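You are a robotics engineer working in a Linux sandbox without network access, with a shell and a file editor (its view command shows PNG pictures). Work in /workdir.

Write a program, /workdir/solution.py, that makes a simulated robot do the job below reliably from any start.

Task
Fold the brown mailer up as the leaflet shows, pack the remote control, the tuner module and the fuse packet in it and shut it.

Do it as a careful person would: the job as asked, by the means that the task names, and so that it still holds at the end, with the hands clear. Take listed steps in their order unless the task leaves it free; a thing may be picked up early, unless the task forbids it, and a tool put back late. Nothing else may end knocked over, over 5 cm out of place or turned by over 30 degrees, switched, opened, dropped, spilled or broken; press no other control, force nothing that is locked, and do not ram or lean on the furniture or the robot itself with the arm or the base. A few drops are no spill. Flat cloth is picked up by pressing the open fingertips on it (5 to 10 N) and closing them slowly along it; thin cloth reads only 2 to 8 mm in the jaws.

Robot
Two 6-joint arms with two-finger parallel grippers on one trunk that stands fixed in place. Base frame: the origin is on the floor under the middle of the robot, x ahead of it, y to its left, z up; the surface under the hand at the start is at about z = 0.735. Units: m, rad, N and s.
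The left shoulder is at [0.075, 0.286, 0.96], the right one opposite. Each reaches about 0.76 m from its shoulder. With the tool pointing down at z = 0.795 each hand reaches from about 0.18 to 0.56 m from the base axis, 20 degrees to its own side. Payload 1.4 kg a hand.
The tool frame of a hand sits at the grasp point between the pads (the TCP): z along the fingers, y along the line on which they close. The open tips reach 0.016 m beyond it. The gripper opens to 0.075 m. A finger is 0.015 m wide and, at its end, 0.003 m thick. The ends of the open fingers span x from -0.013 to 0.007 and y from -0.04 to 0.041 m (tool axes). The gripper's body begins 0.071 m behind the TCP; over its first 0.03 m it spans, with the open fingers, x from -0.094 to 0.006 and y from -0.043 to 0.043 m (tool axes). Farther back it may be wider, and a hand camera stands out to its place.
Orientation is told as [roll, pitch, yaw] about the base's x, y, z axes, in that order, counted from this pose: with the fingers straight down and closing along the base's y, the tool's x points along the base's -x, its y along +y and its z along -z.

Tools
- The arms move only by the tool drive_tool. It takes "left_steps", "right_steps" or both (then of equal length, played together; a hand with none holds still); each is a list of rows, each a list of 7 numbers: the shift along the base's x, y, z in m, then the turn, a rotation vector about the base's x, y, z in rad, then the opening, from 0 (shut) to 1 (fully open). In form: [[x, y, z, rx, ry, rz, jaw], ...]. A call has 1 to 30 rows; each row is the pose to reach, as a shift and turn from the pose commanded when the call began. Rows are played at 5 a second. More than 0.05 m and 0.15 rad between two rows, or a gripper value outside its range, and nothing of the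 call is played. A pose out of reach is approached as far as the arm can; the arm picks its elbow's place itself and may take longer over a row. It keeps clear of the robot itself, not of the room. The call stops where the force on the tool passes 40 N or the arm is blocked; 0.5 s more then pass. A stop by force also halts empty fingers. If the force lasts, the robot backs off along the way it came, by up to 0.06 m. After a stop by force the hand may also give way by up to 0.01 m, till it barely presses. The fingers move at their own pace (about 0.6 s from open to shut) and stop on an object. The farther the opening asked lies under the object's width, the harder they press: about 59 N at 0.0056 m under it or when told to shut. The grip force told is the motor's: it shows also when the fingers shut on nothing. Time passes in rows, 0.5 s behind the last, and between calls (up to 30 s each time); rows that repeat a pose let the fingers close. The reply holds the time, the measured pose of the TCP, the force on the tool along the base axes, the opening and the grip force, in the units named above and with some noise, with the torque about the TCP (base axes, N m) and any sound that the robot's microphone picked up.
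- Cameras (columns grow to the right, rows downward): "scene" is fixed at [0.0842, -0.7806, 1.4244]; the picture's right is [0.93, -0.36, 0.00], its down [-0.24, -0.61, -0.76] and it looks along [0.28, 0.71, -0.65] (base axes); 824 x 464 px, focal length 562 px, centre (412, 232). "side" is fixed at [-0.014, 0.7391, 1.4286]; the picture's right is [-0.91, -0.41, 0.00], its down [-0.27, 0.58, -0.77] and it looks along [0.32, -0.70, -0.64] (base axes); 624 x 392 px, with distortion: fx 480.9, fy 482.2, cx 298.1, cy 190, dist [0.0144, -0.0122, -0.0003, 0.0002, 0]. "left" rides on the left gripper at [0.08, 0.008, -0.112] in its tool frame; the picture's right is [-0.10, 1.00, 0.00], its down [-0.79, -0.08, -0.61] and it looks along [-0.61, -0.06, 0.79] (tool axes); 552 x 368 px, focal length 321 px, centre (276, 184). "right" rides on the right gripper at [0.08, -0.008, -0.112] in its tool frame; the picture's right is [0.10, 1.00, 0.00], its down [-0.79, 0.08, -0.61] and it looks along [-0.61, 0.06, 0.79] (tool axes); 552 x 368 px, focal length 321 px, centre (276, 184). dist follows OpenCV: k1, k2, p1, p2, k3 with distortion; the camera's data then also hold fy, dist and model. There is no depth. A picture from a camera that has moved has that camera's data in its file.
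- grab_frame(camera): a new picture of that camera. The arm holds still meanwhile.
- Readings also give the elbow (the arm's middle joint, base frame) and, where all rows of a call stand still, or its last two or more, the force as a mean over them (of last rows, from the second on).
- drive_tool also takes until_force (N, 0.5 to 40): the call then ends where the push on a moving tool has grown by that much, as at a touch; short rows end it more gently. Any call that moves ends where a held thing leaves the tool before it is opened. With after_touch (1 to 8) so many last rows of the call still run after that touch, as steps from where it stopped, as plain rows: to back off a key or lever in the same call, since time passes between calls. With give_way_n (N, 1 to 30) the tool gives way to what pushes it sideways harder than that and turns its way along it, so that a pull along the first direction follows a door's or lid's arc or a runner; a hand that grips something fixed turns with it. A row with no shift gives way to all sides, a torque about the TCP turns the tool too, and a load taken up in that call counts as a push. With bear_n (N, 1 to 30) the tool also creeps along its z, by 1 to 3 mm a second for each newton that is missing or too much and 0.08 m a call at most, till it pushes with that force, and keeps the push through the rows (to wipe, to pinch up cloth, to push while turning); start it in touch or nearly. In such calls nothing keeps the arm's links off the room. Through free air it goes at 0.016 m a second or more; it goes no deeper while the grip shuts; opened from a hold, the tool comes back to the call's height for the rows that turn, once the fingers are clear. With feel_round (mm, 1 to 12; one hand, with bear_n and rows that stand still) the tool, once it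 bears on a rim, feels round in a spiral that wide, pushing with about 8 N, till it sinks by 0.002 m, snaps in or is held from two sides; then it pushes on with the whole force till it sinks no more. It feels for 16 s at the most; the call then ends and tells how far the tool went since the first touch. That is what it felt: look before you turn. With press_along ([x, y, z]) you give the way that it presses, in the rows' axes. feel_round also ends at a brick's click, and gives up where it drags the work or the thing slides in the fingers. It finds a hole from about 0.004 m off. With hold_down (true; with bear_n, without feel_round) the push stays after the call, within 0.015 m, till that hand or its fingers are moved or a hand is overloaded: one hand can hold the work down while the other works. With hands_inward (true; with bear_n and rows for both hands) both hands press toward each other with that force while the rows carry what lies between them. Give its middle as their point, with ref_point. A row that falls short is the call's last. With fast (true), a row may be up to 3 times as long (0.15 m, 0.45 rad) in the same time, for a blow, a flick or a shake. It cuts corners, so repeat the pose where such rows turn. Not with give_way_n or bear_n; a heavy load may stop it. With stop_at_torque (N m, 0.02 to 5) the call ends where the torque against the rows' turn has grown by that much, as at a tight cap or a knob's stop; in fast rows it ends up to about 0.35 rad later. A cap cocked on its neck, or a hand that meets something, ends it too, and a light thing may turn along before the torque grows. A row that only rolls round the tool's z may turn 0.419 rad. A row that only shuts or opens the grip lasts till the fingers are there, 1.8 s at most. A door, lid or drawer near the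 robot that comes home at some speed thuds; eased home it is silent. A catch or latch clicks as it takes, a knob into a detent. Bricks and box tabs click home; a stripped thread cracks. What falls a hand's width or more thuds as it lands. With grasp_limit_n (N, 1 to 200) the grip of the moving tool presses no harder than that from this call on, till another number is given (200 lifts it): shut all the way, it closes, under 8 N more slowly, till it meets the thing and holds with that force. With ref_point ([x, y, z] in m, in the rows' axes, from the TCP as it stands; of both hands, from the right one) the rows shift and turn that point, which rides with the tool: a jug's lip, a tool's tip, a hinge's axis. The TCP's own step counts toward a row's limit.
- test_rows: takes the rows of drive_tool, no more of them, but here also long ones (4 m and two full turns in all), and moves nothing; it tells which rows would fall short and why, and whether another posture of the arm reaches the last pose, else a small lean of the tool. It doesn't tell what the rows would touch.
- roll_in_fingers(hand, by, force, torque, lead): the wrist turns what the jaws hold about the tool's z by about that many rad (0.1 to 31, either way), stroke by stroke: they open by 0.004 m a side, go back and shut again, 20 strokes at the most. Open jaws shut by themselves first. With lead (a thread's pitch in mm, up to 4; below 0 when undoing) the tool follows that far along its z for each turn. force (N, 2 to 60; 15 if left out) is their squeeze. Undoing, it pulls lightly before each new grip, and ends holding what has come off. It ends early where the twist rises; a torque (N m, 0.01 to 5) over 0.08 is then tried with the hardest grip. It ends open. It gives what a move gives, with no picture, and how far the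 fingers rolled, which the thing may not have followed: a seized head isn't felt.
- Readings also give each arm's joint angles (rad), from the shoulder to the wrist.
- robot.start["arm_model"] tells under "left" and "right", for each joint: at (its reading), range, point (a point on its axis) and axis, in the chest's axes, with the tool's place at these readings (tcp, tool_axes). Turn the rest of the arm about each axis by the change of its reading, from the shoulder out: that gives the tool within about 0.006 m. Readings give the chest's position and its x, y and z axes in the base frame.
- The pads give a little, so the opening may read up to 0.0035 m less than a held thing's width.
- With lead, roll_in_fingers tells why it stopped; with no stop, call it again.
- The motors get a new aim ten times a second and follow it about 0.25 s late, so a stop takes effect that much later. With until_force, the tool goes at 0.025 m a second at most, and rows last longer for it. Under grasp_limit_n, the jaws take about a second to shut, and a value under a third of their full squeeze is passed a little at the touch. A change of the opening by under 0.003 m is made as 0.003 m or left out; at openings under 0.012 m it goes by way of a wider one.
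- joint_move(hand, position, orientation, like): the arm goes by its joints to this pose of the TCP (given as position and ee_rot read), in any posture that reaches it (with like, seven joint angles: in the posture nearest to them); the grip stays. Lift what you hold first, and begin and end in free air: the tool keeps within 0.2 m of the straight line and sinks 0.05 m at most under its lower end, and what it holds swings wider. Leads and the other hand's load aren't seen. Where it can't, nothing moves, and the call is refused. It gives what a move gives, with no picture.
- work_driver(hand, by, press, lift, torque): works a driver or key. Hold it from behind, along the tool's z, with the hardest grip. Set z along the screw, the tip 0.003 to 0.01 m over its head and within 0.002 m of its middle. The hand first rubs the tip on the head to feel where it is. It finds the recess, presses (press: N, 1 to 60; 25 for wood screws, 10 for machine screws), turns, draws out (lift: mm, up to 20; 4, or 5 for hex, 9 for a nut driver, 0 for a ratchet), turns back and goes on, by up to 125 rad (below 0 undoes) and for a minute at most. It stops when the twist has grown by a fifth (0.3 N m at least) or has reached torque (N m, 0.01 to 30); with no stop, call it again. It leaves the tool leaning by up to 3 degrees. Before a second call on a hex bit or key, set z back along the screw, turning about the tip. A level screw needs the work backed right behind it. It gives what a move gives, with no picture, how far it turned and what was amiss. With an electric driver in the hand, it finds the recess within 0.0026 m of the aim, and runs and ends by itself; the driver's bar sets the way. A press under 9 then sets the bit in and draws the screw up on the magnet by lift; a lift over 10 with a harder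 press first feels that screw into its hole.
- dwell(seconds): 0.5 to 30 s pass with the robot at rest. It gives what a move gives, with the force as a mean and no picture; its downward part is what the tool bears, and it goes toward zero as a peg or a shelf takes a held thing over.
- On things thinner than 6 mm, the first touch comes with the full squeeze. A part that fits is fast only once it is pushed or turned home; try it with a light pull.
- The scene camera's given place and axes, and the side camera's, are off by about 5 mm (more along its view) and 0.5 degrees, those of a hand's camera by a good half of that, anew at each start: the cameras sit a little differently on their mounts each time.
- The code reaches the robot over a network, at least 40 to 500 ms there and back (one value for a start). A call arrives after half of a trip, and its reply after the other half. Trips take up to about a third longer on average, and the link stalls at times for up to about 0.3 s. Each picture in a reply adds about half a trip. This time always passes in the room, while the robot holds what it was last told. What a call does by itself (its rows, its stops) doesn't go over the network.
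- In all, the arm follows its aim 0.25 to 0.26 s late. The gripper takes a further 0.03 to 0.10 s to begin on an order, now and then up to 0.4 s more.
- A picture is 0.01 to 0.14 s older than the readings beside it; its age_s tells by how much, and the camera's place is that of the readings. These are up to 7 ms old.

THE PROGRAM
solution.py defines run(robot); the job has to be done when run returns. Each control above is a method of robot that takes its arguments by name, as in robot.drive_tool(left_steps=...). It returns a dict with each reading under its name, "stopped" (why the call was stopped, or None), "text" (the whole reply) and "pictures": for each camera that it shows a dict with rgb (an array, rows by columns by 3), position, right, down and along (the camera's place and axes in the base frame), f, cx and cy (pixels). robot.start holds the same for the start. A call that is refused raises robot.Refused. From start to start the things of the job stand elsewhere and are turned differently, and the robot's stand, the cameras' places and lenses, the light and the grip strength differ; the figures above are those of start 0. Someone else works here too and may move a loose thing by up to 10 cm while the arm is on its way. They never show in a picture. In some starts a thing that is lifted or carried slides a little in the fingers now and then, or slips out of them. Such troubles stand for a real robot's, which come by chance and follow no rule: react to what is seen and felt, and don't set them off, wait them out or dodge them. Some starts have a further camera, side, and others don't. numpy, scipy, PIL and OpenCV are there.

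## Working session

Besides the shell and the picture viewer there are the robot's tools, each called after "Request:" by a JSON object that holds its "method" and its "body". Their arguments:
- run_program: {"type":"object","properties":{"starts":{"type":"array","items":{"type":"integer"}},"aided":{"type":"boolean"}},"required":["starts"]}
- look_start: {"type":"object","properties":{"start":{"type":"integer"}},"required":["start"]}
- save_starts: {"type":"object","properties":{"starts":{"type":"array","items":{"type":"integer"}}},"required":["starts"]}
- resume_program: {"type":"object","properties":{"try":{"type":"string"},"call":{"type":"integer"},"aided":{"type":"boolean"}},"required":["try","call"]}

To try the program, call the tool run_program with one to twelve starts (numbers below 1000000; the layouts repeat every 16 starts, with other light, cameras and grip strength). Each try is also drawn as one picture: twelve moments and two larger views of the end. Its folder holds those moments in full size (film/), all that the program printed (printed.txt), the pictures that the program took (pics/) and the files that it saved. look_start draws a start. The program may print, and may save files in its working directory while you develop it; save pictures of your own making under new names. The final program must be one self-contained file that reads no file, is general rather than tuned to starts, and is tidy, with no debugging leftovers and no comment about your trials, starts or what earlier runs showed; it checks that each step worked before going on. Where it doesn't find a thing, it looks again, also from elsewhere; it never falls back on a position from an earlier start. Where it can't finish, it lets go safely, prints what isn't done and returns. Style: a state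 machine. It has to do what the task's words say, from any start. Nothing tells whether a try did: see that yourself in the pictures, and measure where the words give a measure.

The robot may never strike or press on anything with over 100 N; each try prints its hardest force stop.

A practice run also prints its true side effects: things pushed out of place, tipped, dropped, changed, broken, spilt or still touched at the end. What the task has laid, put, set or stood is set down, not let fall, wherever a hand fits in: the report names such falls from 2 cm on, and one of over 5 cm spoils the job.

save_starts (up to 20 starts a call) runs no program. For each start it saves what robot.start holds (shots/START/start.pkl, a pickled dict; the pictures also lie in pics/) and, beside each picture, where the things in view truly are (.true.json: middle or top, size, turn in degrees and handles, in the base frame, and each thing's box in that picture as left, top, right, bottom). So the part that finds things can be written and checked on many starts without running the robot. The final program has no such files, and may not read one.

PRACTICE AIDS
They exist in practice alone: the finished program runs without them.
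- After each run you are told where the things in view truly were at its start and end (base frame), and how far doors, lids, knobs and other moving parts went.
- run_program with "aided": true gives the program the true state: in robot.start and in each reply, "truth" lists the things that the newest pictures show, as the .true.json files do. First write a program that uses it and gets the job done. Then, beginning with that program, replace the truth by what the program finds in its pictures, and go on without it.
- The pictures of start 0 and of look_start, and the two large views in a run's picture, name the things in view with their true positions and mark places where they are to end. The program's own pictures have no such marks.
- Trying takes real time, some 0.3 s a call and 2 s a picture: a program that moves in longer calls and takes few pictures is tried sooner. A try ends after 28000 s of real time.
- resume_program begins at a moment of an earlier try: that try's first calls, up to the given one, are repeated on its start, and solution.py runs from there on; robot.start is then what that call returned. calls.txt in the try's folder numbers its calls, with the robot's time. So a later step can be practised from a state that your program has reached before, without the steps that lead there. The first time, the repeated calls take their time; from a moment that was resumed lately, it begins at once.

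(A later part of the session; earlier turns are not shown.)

```bash
cd /workdir/dev && ls -la && wc -l kin.py model.py vis.py fit.py things.py arm.py ops.py job.py && cat mk.py
```

```text
total 154496
drwxr-xr-x 4 agent agent     4096 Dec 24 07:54 .
drwxr-xr-x 7 agent agent     4096 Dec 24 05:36 ..
-rw-r--r-- 1 agent agent      225 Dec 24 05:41 all.sh
-rw-r--r-- 1 agent agent      736 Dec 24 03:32 an.py
-rw-r--r-- 1 agent agent    14504 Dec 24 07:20 arm.py
-rw-r--r-- 1 agent agent     1888 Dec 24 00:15 ba.py
-rw-r--r-- 1 agent agent       93 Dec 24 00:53 build.sh
-rw-r--r-- 1 agent agent      389 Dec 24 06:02 cl.py
-rw-r--r-- 1 agent agent     2166 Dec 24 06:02 dbg.py
-rw-r--r-- 1 agent agent     2295 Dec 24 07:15 dry.py
-rw-r--r-- 1 agent agent     1072 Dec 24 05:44 ds.py
-rw-r--r-- 1 agent agent     2518 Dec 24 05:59 dv.py
-rw-r--r-- 1 agent agent      574 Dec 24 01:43 ed.py
-rw-r--r-- 1 agent agent     1594 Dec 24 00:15 em.py
-rw-r--r-- 1 agent agent     1671 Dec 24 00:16 em2.py
-rw-r--r-- 1 agent agent     1090 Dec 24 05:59 et.py
-rw-r--r-- 1 agent agent      688 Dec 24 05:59 et2.py
-rw-r--r-- 1 agent agent     1846 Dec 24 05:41 ev.py
-rw-r--r-- 1 agent agent     2128 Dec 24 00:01 exp1.py
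-rw-r--r-- 1 agent agent     1913 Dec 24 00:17 exp2.py
-rw-r--r-- 1 agent agent     3008 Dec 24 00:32 exp3.py
-rw-r--r-- 1 agent agent     4180 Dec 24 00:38 exp4.py
-rw-r--r-- 1 agent agent     2670 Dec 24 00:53 exp5.py
-rw-r--r-- 1 agent agent     2303 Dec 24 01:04 exp6.py
-rw-r--r-- 1 agent agent     2209 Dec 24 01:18 exp7.py
-rw-r--r-- 1 agent agent     3742 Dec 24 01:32 exp8.py
-rw-r--r-- 1 agent agent      745 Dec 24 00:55 fake.py
-rw-r--r-- 1 agent agent      213 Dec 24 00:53 film.py
-rw-r--r-- 1 agent agent    11612 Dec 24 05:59 fit.py
-rw-r--r-- 1 agent agent 78429245 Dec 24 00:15 fit0.pkl
-rw-r--r-- 1 agent agent     3429 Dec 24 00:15 fit0.py
-rw-r--r-- 1 agent agent 78429279 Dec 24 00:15 fit1.pkl
-rw-r--r-- 1 agent agent     1109 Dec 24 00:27 fr.py
-rw-r--r-- 1 agent agent      867 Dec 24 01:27 frc.py
-rw-r--r-- 1 agent agent     9370 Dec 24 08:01 job.py
-rw-r--r-- 1 agent agent      694 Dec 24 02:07 k1.py
-rw-r--r-- 1 agent agent     3344 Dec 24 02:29 kin.py
-rw-r--r-- 1 agent agent      475 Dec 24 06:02 lg.sh
-rw-r--r-- 1 agent agent      328 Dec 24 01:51 many.sh
-rw-r--r-- 1 agent agent      705 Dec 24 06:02 mk.py
-rw-r--r-- 1 agent agent     2320 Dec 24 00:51 model.py
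-rw-r--r-- 1 agent agent   999955 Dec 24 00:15 mos.png
-rw-r--r-- 1 agent agent     1132 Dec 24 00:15 mosaic.py
-rw-r--r-- 1 agent agent     3209 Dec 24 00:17 mot0.py
-rw-r--r-- 1 agent agent      863 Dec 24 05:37 mv.py
drwxr-xr-x 2 agent agent     4096 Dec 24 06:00 old031
drwxr-xr-x 2 agent agent     4096 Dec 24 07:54 old036
-rw-r--r-- 1 agent agent    30765 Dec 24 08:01 ops.py
-rw-r--r-- 1 agent agent     1152 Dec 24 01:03 pr.py
-rw-r--r-- 1 agent agent      763 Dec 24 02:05 pv.py
-rw-r--r-- 1 agent agent     3032 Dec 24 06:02 real.py
-rw-r--r-- 1 agent agent     1103 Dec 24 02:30 runner.py
-rw-r--r-- 1 agent agent     2468 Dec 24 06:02 s1.py
-rw-r--r-- 1 agent agent      193 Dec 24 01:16 s2.py
-rw-r--r-- 1 agent agent     1116 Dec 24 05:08 seq.py
-rw-r--r-- 1 agent agent     1057 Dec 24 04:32 st.py
-rw-r--r-- 1 agent agent      949 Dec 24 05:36 stops.py
-rw-r--r-- 1 agent agent    14623 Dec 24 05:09 sur.py
-rw-r--r-- 1 agent agent      816 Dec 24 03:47 tab.py
-rw-r--r-- 1 agent agent     2921 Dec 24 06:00 things.py
-rw-r--r-- 1 agent agent     1297 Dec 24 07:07 tips.py
-rw-r--r-- 1 agent agent      802 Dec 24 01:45 tl.py
-rw-r--r-- 1 agent agent     1352 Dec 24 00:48 tr.py
-rw-r--r-- 1 agent agent      859 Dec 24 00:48 tr2.py
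-rw-r--r-- 1 agent agent     1134 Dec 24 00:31 tv.py
-rw-r--r-- 1 agent agent     9634 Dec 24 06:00 vis.py
  103 kin.py
   46 model.py
  184 vis.py
  208 fit.py
   48 things.py
  293 arm.py
  549 ops.py
  216 job.py
 1647 total
"""mk.py FIRST LAST [RUN [K]]: builds solution.py for these states, resuming from the Kth start of FIRST in RUN. mk.py final: the real one."""
import sys,os
from tr import load
a=sys.argv;state=None;parts=''.join(open(f+'.py').read() for f in 'kin model vis fit things arm ops job'.split())
if len(a)>3:
    n,k,state=[x[2] for x in load('../runs/%s/log.pkl'%a[3].replace('s','_start')) if x[:2]==('note','state') and x[2][0]==a[1]][int(a[4]) if len(a)>4 else 0];print('call',k)
if a[1]!='final':parts+=open('dbg.py').read()+open('real.py').read()+f'FIRST,LAST,STATE={a[1]!r},{a[2]!r},{state!r}\nPRE={os.environ.get("PRE","")!r}\n'
compile(parts,'solution','exec');open('../solution.py','w').write(parts)
```

```bash
cd /workdir/dev && cat job.py
```

```text
# ---------------------------------------------------------------- the state machine
class Job(Work):
    """Each state skips what is done already, checks its own work and names the state that follows."""

    def __init__(self, rig):
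        super().__init__(rig)
        self.near, self.far = HANDS
        self.packed = []

    def measure(self):
        if not self.rig.calibrate():
            raise Trouble("the flat mailer was not seen clearly")
        self.park(HANDS, 0)
        self.see()
        return "place_blank"

    def place_blank(self):
        """A blank that is too far off is drawn near till its front edge is clear of the board's, which would stop the finger."""
        x, y, _ = self.rig.pose
        self.near, self.far = HANDS if y > 0 else HANDS[::-1]
        if x < 0.347:
            self.slide(min(0.035, 0.355 - x))
        elif x > 0.398:
            self.slide(min(-0.038, 0.39 - x))
        return "crease_sides"

    def crease_sides(self):
        for hand, x in ((self.near, 40), (self.far, 58)):
            ear = hand + " back ear"
            if self.angles[ear] < 70 or self.bend(hand) < 18:
                self.hold(OTHER[hand], x, 50)
                self.see()
                if self.angles[ear] < 70:
                    self.back_ear(hand)
                self.pry_side(hand)
                self.park(OTHER[hand])
            if self.angles[ear] < 70 or self.bend(hand) < 18:
                raise Trouble(f"the {hand} side is not creased")
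        return "front_up"

    def front_up(self):
        if self.angles["front"] < 63:
            self.hold(self.near, 58, 29, 38, 25)
            self.see()
            self.front_wall(self.far)
            self.overfold_front(self.far)
            self.park(self.near)
        if self.angles["front"] < 63:
            raise Trouble("the front wall does not stay up")
        return "front_ears_in"

    def front_ears_in(self):
        for hand in (self.near, self.far):
            if self.angles[hand + " front ear"] < 76:
                self.see({"front": 74}, 6)
                self.pinch_front(OTHER[hand])
                self.see({"front": 86}, 6)
                self.front_ear(hand)
                self.let_go(OTHER[hand], 0.04)
            if self.angles[hand + " front ear"] < 76:
                raise Trouble(f"the {hand} front ear does not stay in")
        return "first_side"

    def first_side(self):
        self.see({"front": 74, "left front ear": 88, "right front ear": 88}, 12)
        for hand in HANDS:
            self.spread_ears(hand)
        self.raise_back()
        self.span(self.far)
        self.let_go(self.near)
        self.see({"front": 88, "back": 88, self.near + " back ear": 80, self.near + " front ear": 88}, 12)
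        if min(self.angles["front"], self.angles["back"]) < 80:
            raise Trouble("the long walls are not held upright")
        self.close_side(self.near)
        return "second_side"

    def second_side(self):
        if self.rig.arms[self.near].parked:
            self.go(self.near, Way(at(0, 97, 95), across(4, 34), 0.04, speed=0.25, swing=True), Way(at(14, 94, 28)),
                    self.astride(3, 16), self.astride(10, 16))
        else:
            self.let_go(self.far)
        self.see({self.far + " front ear": 85, self.far + " back ear": 80})
        self.close_side(self.far)
        self.fast |= {"front", "back"}
        self.angles.update({"front": 90, "back": 90})
        return "release"

    def close_side(self, hand):
        self.spread_ears(hand)
        self.lift_side(hand)
        self.roll_side(hand)
        self.lock_side(hand)
        locked = [f"{hand} {part}" for part in ("front ear", "back ear", "outer", "top", "inner")]
        self.angles.update(dict.fromkeys(locked, 90.0))
        self.fast.update(locked)

    def release(self):
        """Presses the first side wall fully home, lets go and sets the tray where both hands reach its lid."""
        if not self.rig.arms[self.near].parked:
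            self.go(self.near, self.astride(28, 16, 5), self.astride(28, 16, 4), self.astride(3, 16))
            self.go(HANDS, Way(at(14, 94, 22), gap=0.04, rows=3), Way(at(0, 97, 95), across(4, 34)))
        self.park(HANDS)
        self.see()
        if np.hypot(self.rig.pose[0] - LID_X, self.rig.pose[1] / 2.4) > 0.015 or abs(self.rig.pose[2]) > 0.1:
            self.centre()
        return "pack"

    def pack(self):
        for level, name in enumerate(THINGS):
            if name in self.packed:
                continue
            grasp = self.pick(name)
            if grasp:
                self.carry_in(*grasp)
                self.lay(grasp[0], name, level, grasp[1])
            else:
                self.park(HANDS, 0)
                if name not in self.carried or not self.in_tray(name, level):
                    raise Trouble(f"the {name} is not found")
            self.straighten(name, level)
            self.packed.append(name)
        return "bend_wings"

    def straighten(self, name, level):
        """Moves a thing to the middle of the tray if it is seen to lie in the way of the lid's wings or flap."""
        width, length, _ = THINGS[name]
        for _ in range(3):
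            found = self.in_tray(name, level)
            if not found:
                return
            p, R = self.rig.own("left", found[0], rz(found[1] % np.pi - np.pi / 2))
            if np.all((np.abs(p) + np.abs(R) @ [width / 2, length / 2, 0])[:2] < (0.042, 0.081)):
                return
            p, R = p + sole(along(5, 12)) + 0.004 * Z, R @ along(5, 12)
            self.go("left", Way(at(-30, 150, 120), R, width + 0.022, speed=0.25, swing=True), Way(at(-6, 0, 100)),
                    Way(p + 0.025 * Z), Way(p, speed=0.04), Way(gap=width - 0.007, rows=3), Way(rows=2), Way(p + 0.008 * Z),
                    Way(at(8, 0, 20 + 16 * level), along(5, 12), speed=0.04))
            self.lay("left", name, level, along(5, 12))

    def bend_flap(self):
        for force in (5.5, 6, 6.5):
            if self.angles["flap"] < 48 or self.angles["lid"] > 12:
                self.crease_flap(self.near, force)
        if self.angles["flap"] < 30:
            raise Trouble("the flap does not keep its bend")
        return "shut"

    def bend_wings(self):
        if min(self.angles[hand + " wing"] for hand in HANDS) < 35:
            self.crease_wings()
        for _ in range(3):
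            if min(self.angles[hand + " wing"] for hand in HANDS) < 35:
                raise Trouble("a wing does not keep its bend")
            hands = [hand for hand in HANDS if self.angles[hand + " wing"] < 85]
            if hands:
                self.flatten_wings(hands)
        return "bend_flap"

    def shut(self):
        if self.angles["lid"] < 35:
            self.tuck(self.near)
        for _ in range(2):
            if 72 < self.angles["lid"] < 88.5:
                self.press_lid(self.near)
        if self.angles["lid"] < 86:
            raise Trouble("the lid does not stay shut")
        return "done"

    def clear(self):
        """Sets a held thing down, lets go of the mailer and draws both hands back."""
        if self.held:
            (hand, name, spot), self.held = self.held, None
            if self.rig.arms[hand].gap_read > THINGS[name][0] - 0.0045:
                self.go(hand, Way(self.rig.at(hand)[0] * [1, 1, 0] + 0.1 * Z), Way(spot.p + 0.1 * Z, spot.R, swing=True),
                        Way(spot.p + 0.015 * Z), Way(spot.p + 0.002 * Z, speed=0.03), Way(gap=0.075, rows=3))
        self.rig.move({hand: [Way(rows=3), Way(gap=max(arm.gap, 0.03), rows=3)] for hand, arm in self.rig.arms.items()})
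        self.park(HANDS, 90)
        if not self.fast:
            self.angles.update({"front": min(self.angles["front"], 74), "back": min(self.angles["back"], 44)})

    def work(self, state="measure"):
        """Runs the states, each again after a trouble; gives the state that could not be finished, or "done"."""
        troubles = []
        while state != "done" and troubles.count(state) < TRIES:
            try:
                if troubles[-1:] == [state]:
                    self.clear()
                    if state != "measure":
                        self.see(dict(self.angles), 12)
                state = getattr(self, state)()
            except (Trouble, self.rig.robot.Refused) as trouble:
                print(f"{STATES[state]}: {trouble}")
                troubles.append(state)
        return state


TRIES = 4
STATES = {"measure": "finding the mailer", "place_blank": "bringing it within reach",
          "crease_sides": "creasing the side flaps", "front_up": "raising the front wall",
          "front_ears_in": "turning the front ears in", "first_side": "raising the back wall and locking one side wall",
          "second_side": "locking the other side wall", "release": "setting the tray straight", "pack": "packing the three things",
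          "bend_wings": "bending the lid's wings", "bend_flap": "bending the tuck flap", "shut": "shutting the lid"}


def run(robot):
    job = Job(Rig(robot))
    state = job.work()
    if state != "done":
        try:
            job.clear()
        except (Trouble, robot.Refused) as trouble:
            print("The hands could not be drawn back:", trouble)
        print("Not done:", "; ".join(list(STATES.values())[list(STATES).index(state):]))
```

```bash
cd /workdir/dev && sed -n 1,300p ops.py
```

```text
# ---------------------------------------------------------------- the hands' work
X, Y, Z = np.eye(3)
OTHER = {"left": "right", "right": "left"}
PRESS_X = 0.41
LID_X = 0.4
HAND_PARTS = np.array([(0.092, 0, -0.143), (-0.085, 0.03, -0.1), (-0.085, -0.03, -0.1), (0, 0.045, -0.08), (0, -0.045, -0.08)])
PALM_EDGE = np.array([0.007, 0, -0.079])


def across(out=0.0, pitch=0.0):
    """Left tool axes, closing along y, camera toward the robot; the hand leans outward and toward the robot."""
    return rx(-np.radians(out)) @ ry(-np.radians(pitch)) @ DOWN


def along(out=0.0, pitch=0.0):
    """Left tool axes, closing along x, camera outward; the hand leans outward and toward the robot."""
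    return ry(-np.radians(pitch)) @ rx(-np.radians(out)) @ rz(-np.pi / 2) @ DOWN


def at(x, y, z):
    return np.array([x, y, z]) / 1000


def sole(R):
    """How far the lowest corner of the shut fingertips lies under their middle."""
    return -min((R @ at(x, y, 1))[2] for x in (-6, 7) for y in (-3, 3)) * Z


def landing(p, force):
    """Waypoints that set the fingertips down gently at p and then press."""
    return [Way(p + 0.016 * Z), Way(p + 0.006 * Z, speed=0.05), Way(p, speed=0.016), Way(force=-3 * Z, rows=2),
            Way(force=-force * Z, rows=1 + force // 12)]


class Work:
    """The single pieces of handwork; lengths given to at() are in mm and angles in degrees."""

    def __init__(self, rig):
        self.rig, self.go = rig, rig.go
        self.angles = dict.fromkeys(NAMES[1:], 0.0)
        self.fast, self.carried = set(), set()
        self.held = None

    def park(self, hands, rise=60, aside=0.0):
        """Draws the hands back to where their cameras overlook the mailer."""
        rig, ways = self.rig, {}
        if "back" in self.fast:
            rest = Way(at(-55, 235, 185) + aside, rz(0.25) @ along(38, 6), 0.075, speed=0.25, swing=True)
        else:
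            rest = Way(at(-60, 205, 185) + aside, rz(0.42) @ along(22), 0.075, speed=0.25, swing=True)
        for hand in listed(hands):
            p, R = rig.at(hand, True)
            up = unit(Z - R[:, 2]) * rise / 1000 * (not rig.arms[hand].parked)
            share = next((share for share in (1, 0.6, 0.3) if rig.reaches(hand, Way(p + share * up, R), margin=-0.05)), 0)
            ways[hand] = [Way(rows=2), Way(p + share * up), rest]
        rig.move(ways)
        for hand in ways:
            arm = rig.arms[hand]
            if arm.unsure or np.abs(arm.q - arm.command).max() > 0.065:
                rig.resync(hand)
            arm.parked = True

    def hold(self, hand, x, y, out=33, force=22):
        """Presses the mailer on the board with both fingertips."""
        R = along(out)
        p = at(x, y, 3) + sole(R)
        self.go(hand, Way(p + 0.07 * Z, R, 0.07, speed=0.25, swing=True), *landing(p, force))

    def pry(self, hand, hinge, inward, length, R, push=6.0, start=0.0, top=55, moment=0.04):
        """Lifts a flat panel by pushing on its edge, so that it keeps a slope that a finger gets under."""
        start, top = np.radians([start, top])
        depth = np.clip(length * np.sin(start), 0, 0.022)

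        def edge(angle):
            return hinge + length * (Z * np.sin(angle) - inward * np.cos(angle)) - 0.002 * inward - depth * Z + sole(R)

        def load(angle):
            lift = moment / length * min(1, (angle - start) / (0.25 + start))
            return inward * (push * np.cos(angle) + lift * np.sin(angle)) + Z * (lift * np.cos(angle) - push * np.sin(angle))

        first = edge(start) - 0.01 * inward
        over = first + 0.016 * inward + 0.055 * Z
        self.go(hand, Way(over, R, 0, speed=0.25, swing=True), *landing(first, 3),
                Way(edge(start), force=3.5 * inward - 3 * Z, speed=0.04),
                Way(force=5 * inward - 2 * Z, rows=2), Way(force=push * inward - 2 * Z, rows=push // 4), Way(force=load(start)),
                *[Way(edge(a), force=load(a), speed=0.05) for a in np.linspace(start, top, 6)[1:]],
                Way(edge(top) - 0.02 * inward), Way(first + 0.026 * Z), Way(over))
        self.park(hand, 25)

    def front_wall(self, hand):
        """Pries the stiff front wall off the board, pushing nearly in line with the hand that holds the mailer."""
        for pitch, push in ((-8, 12), (-13, 13), (-5, 14), (-17, 12), (-10, 16), (-13, 10), (-8, 14)):
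            angle = self.angles["front"]
            if angle > 21:
                return
            if angle < 2.2:
                self.pry(hand, at(-56.5, 24, 0), X, 0.0705, along(21, pitch), push, 0, 35, 0.22)
            else:
                self.pry(hand, at(-56.5, 24, 0), X, 0.0705, along(21, -5), 7, angle, 64, 0.22)
            self.see({"front": angle + 8})
        raise Trouble("the front wall does not come off the board")

    def overfold_front(self, hand):
        start = self.angles["front"]

        def push(angle, R, share=1.0):
            turn = ry(np.radians(angle))
            if angle < 90:
                p, force = on("front", at(-127, 60, 1.5), {"front": angle}) - at(3, 0, 22), (3, 0, 3.1)
            else:
                p, force = on("front", at(-108, 60, -3), {"front": angle}), (1, 0, 5)
            return Way(p + sole(R), R, force=turn @ force * share, speed=0.08)

        R = along(16, -4)
        first = push(start, R).p
        self.go(hand, Way(first + at(-10, 0, 25), R, 0, speed=0.25, swing=True), Way(first - 0.008 * X, speed=0.06),
                Way(first, force=3 * X, speed=0.04, rows=2),
                *[push(a, R) for a in np.linspace(start, 88, 6)[1:]], *[push(a, along(25, 5)) for a in (105, 122, 138)],
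                Way(force=6 * (X - Z), rows=15), *[push(a, along(25, 5), 0) for a in (125, 100)],
                Way(at(-85, 60, 60)))
        self.park(hand)
        self.see({"front": 73}, 18)

    def front_ear(self, hand):
        """Leads a front ear round with one finger, then pinches it flat on its wall so that it stays square to it."""
        def pin(angle, gap, pitch, push=3.0):
            R, turn = along(30, pitch), rz(-np.radians(angle))
            p = at(-56.5, 95, 18 + angle / 15) + turn @ at(-2 - 5 * np.sin(np.radians(angle)), 32, 0)
            return Way(p - R[:, 1] * gap / 2000, R, gap / 1000, push * turn[:, 0], speed=0.06, rows=2)

        start = min(self.angles[hand + " front ear"], 50)
        first = pin(start, 36, 16, 0).p + rz(-np.radians(start)) @ at(-18, 6, 0)
        lean = next((lean for lean in range(16, 0, -2) if self.rig.reaches(hand, Way(first, along(30, lean)), margin=0)), 0)
        self.go(hand, Way(first + at(0, -4, 35), along(26, lean - 4), 0.036, speed=0.25, swing=True),
                Way(first, along(30, lean), speed=0.08), pin(start, 36, lean, 0),
                *[pin(a, 36 + a / 5, lean * (1 - a / 96)) for a in np.linspace(start, 100, 5)[1:]],
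                pin(118, 56, 0), pin(134, 52, 0), pin(148, 38, 0, 2), pin(162, 22, 0, 1), pin(174, 8, 0, 0), Way(rows=4),
                pin(140, 44, 0, 0), pin(105, 56, 0, 0), Way(at(-52, 115, 26)))
        self.park(hand)
        self.see({hand + " front ear": 90}, 30)

    def back_ear(self, hand):
        """Pries a back ear up and lays it flat on its wall, so that it stays nearly square to it."""
        name = hand + " back ear"
        pitch = next((p for p in range(0, 40, 5) if self.rig.reaches(hand, Way(at(105, 110, 0), across(-18, p)))), 40)
        for push in (6, 6, 8, 7):
            if self.angles[name] > 17:
                break
            self.pry(hand, at(86, 95, 0), -Y, 0.051, across(-18, pitch), push, max(self.angles[name], 0), 64)
            self.see({name: 18})
        R, start = across(38, pitch), self.angles[name]
        if start < 12:
            raise Trouble("a back ear does not come off the board")

        def under(angle, push=0.0, off=0.0):
            if angle < 50:
                p = on("left back ear", at(86, 146, 0), {"left back ear": angle}) + 0.009 * R[:, 2] + 0.002 * R[:, 1]
            else:
                p = on("left back ear", at(86, 135, -3), {"left back ear": angle})
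            normal = rx(np.radians(max(angle, 45))) @ Z
            return Way(p - off * normal, R, force=push * normal, speed=0.05 if angle < 70 else 0.09)

        first = under(start).p
        self.go(hand, Way(first + at(0, 26, 35), R, 0, speed=0.25, swing=True), Way(first + at(0, 18, 0), speed=0.06),
                under(start), *[under(a, 2) for a in np.linspace(start + 8, 75, 4)],
                *[under(a, 1) for a in (100, 125, 150, 172)], Way(force=-3 * Z, rows=5),
                *[under(a, 0, 0.003) for a in (150, 120, 90, 65)], Way(at(80, 150, 80)))
        self.park(hand, 0)
        self.see({name: 88}, 25)

    def pry_side(self, hand):
        """Bends an inner wall up far enough for the jaws to take it."""
        for push in (6, 7, 8, 6):
            if self.bend(hand) > 22:
                return
            self.pry(hand, at(0, 174, 0), -Y, 0.07, across(-18), push, max(self.bend(hand), 0), 76, 0.07)
            self.see({hand + " top": 4, hand + " inner": 20})

    def ear_grip(self, wall, slant, back=0.0, out=20, **more):
        """Waypoint of a hand on a back ear, with the fingers at a slant to the back wall's normal."""
        R = ry(-np.radians(wall)) @ across(out, -slant)
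        p = on("left back ear", at(94, 117, 1.5), {"back": wall, "left back ear": 90 - out})
        return Way(p - back * R[:, 2], R, **more)

    def raise_back(self):
        """Raises the back wall by its ears stroke by stroke, and ends pressing the ears down on the base."""
        grip, rig = self.ear_grip, self.rig

        def widest(wall, back=0.0):
            return next((s for s in range(42, -30, -2)
                         if all(rig.reaches(hand, grip(wall, s), grip(wall, s, back, 12)) for hand in HANDS)), -30)

        def stroke(start, top, slant, out=20):
            return [grip(a, slant, 0, np.interp(a, (56, 76), (20, out)), force=-np.interp(a, (65, 87), (2, 5)) * Z,
                         torque=-0.15 * Y, rows=2) for a in np.linspace(start, top, 6)[1:]]

        wall, y = self.angles["back"], rig.pose[1]
        goal = np.array([PRESS_X, y - np.clip(y, -0.04, 0.04) * (wall < 15), 0])
        slant = widest(wall, 0.04)
        self.go(HANDS, grip(wall, slant - 8, 0.055, 12, gap=0.04, speed=0.25, swing=True), grip(wall, slant, 0.02, 12),
                grip(wall, slant, speed=0.06), Way(gap=0, rows=4))
        for _ in range(3):
            self.check_card(HANDS)
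            if slant >= 40 and abs(rig.pose[0] - PRESS_X) < 0.012:
                break
            top = min(slant + 54, 80)
            rest = 0.55 * top
            self.go(HANDS, *stroke(wall, top, slant), *[grip(a, slant) for a in np.linspace(top, rest, 3)[1:]])
            if rig.pose is not goal:
                lifted = Way(grip(rest, slant).p + 0.006 * Z, speed=0.06)
                self.go(HANDS, lifted)
                rig.pose = goal
                self.go(HANDS, lifted, grip(rest, slant))
            wall = next((a for a in np.linspace(rest, top - 14, 4) if widest(a - 3) >= 42), rest)
            bear = {"force": -2 * Z * (wall > rest), "torque": -0.005 * (wall - rest) * Y}
            self.go(HANDS, grip((rest + wall) / 2, slant, **bear), grip(wall, slant, **bear))
            slant = widest(wall - 3)
            for hand in HANDS:
                self.go(hand, Way(gap=0.02, rows=3), grip(wall, slant), Way(gap=0, rows=4), Way(**bear))
        self.go(HANDS, *stroke(wall, 87, slant, 3), grip(89, slant, 0, 2, force=-10 * Z, torque=-0.1 * Y, rows=4))
        self.angles.update({"back": 88, "left back ear": 87, "right back ear": 87})
        self.check_card(HANDS)
        self.see()

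    def roll_side(self, hand):
        """Pushes the outer wall upright and backs it with one finger while the other rolls the inner wall down."""
        def corner(outer, top, inner, pitch=34, back=0.0, push=(0, 0)):
            angles = {"left outer": outer, "left top": top, "left inner": inner}
            upper = on("left inner", at(14, 227, -1), angles)
            span = on("left outer", at(14, 123, 0), angles) - upper
            gap, R = min(0.07, np.linalg.norm(span)), across(min(56, np.degrees(np.arctan2(-span[2], span[1]))), pitch)
            return Way(upper + R[:, 1] * gap / 2 + back * Y, R, gap, (0, -push[0], -push[1]), speed=0.06 + 2 * back, rows=2)

        outer, top, inner = (self.angles[f"{hand} {name}"] for name in ("outer", "top", "inner"))
        self.go(hand, corner(outer, top, inner, 15, 0.05), corner(outer, top, inner, 20, 0.015),
                corner(outer + 8, 8, inner + 7, 25, push=(1, 0)), corner(65, 10, 34, push=(1, 0)), corner(89, 10, 36, push=(2, 1)),
                corner(89, 12, 62, push=(2, 3)), corner(89, 15, 85, push=(2, 3)), corner(89, 17, 105, push=(2, 3)),
                corner(89, 22, 120, push=(2, 3)), corner(89, 40, 120, push=(2, 3)), self.astride(2, 14, z=26))

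    def slide(self, shift):
        """Pushes the flat blank along x by the edges of both side flaps."""
        way, R = np.sign(shift) * X, along(8, -14 * np.sign(shift))
        start = at(0, 205, 0) - 0.064 * way + sole(R)
        end = start + (0.0095 + abs(shift)) * way
        self.go(HANDS, Way(start + 0.04 * Z, R, 0, speed=0.25, swing=True), *landing(start, 2.5),
                Way(force=2.5 * (way - Z)), Way(end, force=2.5 * (way - Z), speed=0.05),
                Way(force=2.5 * (way - Z), rows=2), Way(end - 0.01 * way + 0.004 * Z), Way(end - 0.01 * way + 0.04 * Z))
        self.rig.pose = self.rig.pose + shift * X
        self.park(HANDS)
        self.see()

    def pinch_front(self, hand):
        """Holds the front wall upright and the mailer down."""
        def grip(wall, rise=0.0, **more):
            return Way(on("front", at(-90, 42, 1.5), {"front": wall}) + rise * Z, along(35, 90 - wall), **more)

        wall = self.angles["front"]
        self.go(hand, grip(wall - 8, 0.06, gap=0.05, speed=0.25, swing=True), grip(wall), Way(gap=0, rows=4),
                grip(86, rows=2), Way(force=-14 * Z, rows=2))
        self.check_card(hand)

    def spread_ears(self, hand):
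        """Pushes ears that lean into the tray back out to the side wall's crease."""
        ears = (hand + " front ear", hand + " back ear")
        for y in (83, 90, 97, None):
            if max(self.angles[ear] for ear in ears) < 100:
                return
            if y is None:
                raise Trouble("an ear keeps leaning into the tray")
            self.go(hand, Way(at(-8, 150, 120), along(28, 6), 0.03, speed=0.25, swing=True), Way(at(-5, 70, 90)),
                    Way(at(-1, 48, 42)), Way(at(-1, y, 42), force=Y, speed=0.05), Way(force=Y, rows=2),
                    Way(at(-1, 62, 42)), Way(at(-5, 80, 100)))
            self.park(hand, 0)
            self.see(dict.fromkeys(ears, 84), 15)

    def lift_side(self, hand):
        """Creases an outer wall by carrying its inner wall up and part of the way back."""
        def grip(outer, bend, back=0.0, **more):
            R = across(90 - outer - bend, 22)
            p = on("left inner", at(-14, 220, 1.5), {"left outer": outer, "left top": 5, "left inner": bend - 5})
            return Way(p - back * R[:, 2], R, **more)

        outer = self.angles[hand + " outer"]
        bend = max(36 - outer, self.angles[hand + " top"] + self.angles[hand + " inner"])
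        self.go(hand, grip(outer, bend + 8, 0.05, gap=0.04, speed=0.25, swing=True), grip(outer, bend, 0.034),
                grip(outer, bend, speed=0.08), Way(gap=0, rows=4))
        self.check_card(hand)
        self.go(hand, *[grip(a, b, force=rx(np.radians(a)) @ (0, 0, 2)) for a, b in np.linspace((outer, bend), (82, 8), 7)[1:]],
                Way(rows=2), grip(60, 18), grip(36, 24), Way(gap=0.04, rows=2), grip(36, 24, 0.055), Way(at(-30, 240, 135)))
        self.see({hand + " outer": 37, hand + " top": 3, hand + " inner": 19}, 8, [hand])

    def astride(self, force, gap, rows=3, z=15):
        """Waypoint of a hand astride a side wall, with its palm bearing on the wall's top."""
        R = across(0, 34)
        return Way(at(14, 98.5 - gap / 2, z), R, gap / 1000, (0, -1, -force),
                   np.cross(R @ PALM_EDGE, -force * Z) * (z < 20), rows=rows)

    def let_go(self, hands, gap=0.03):
```

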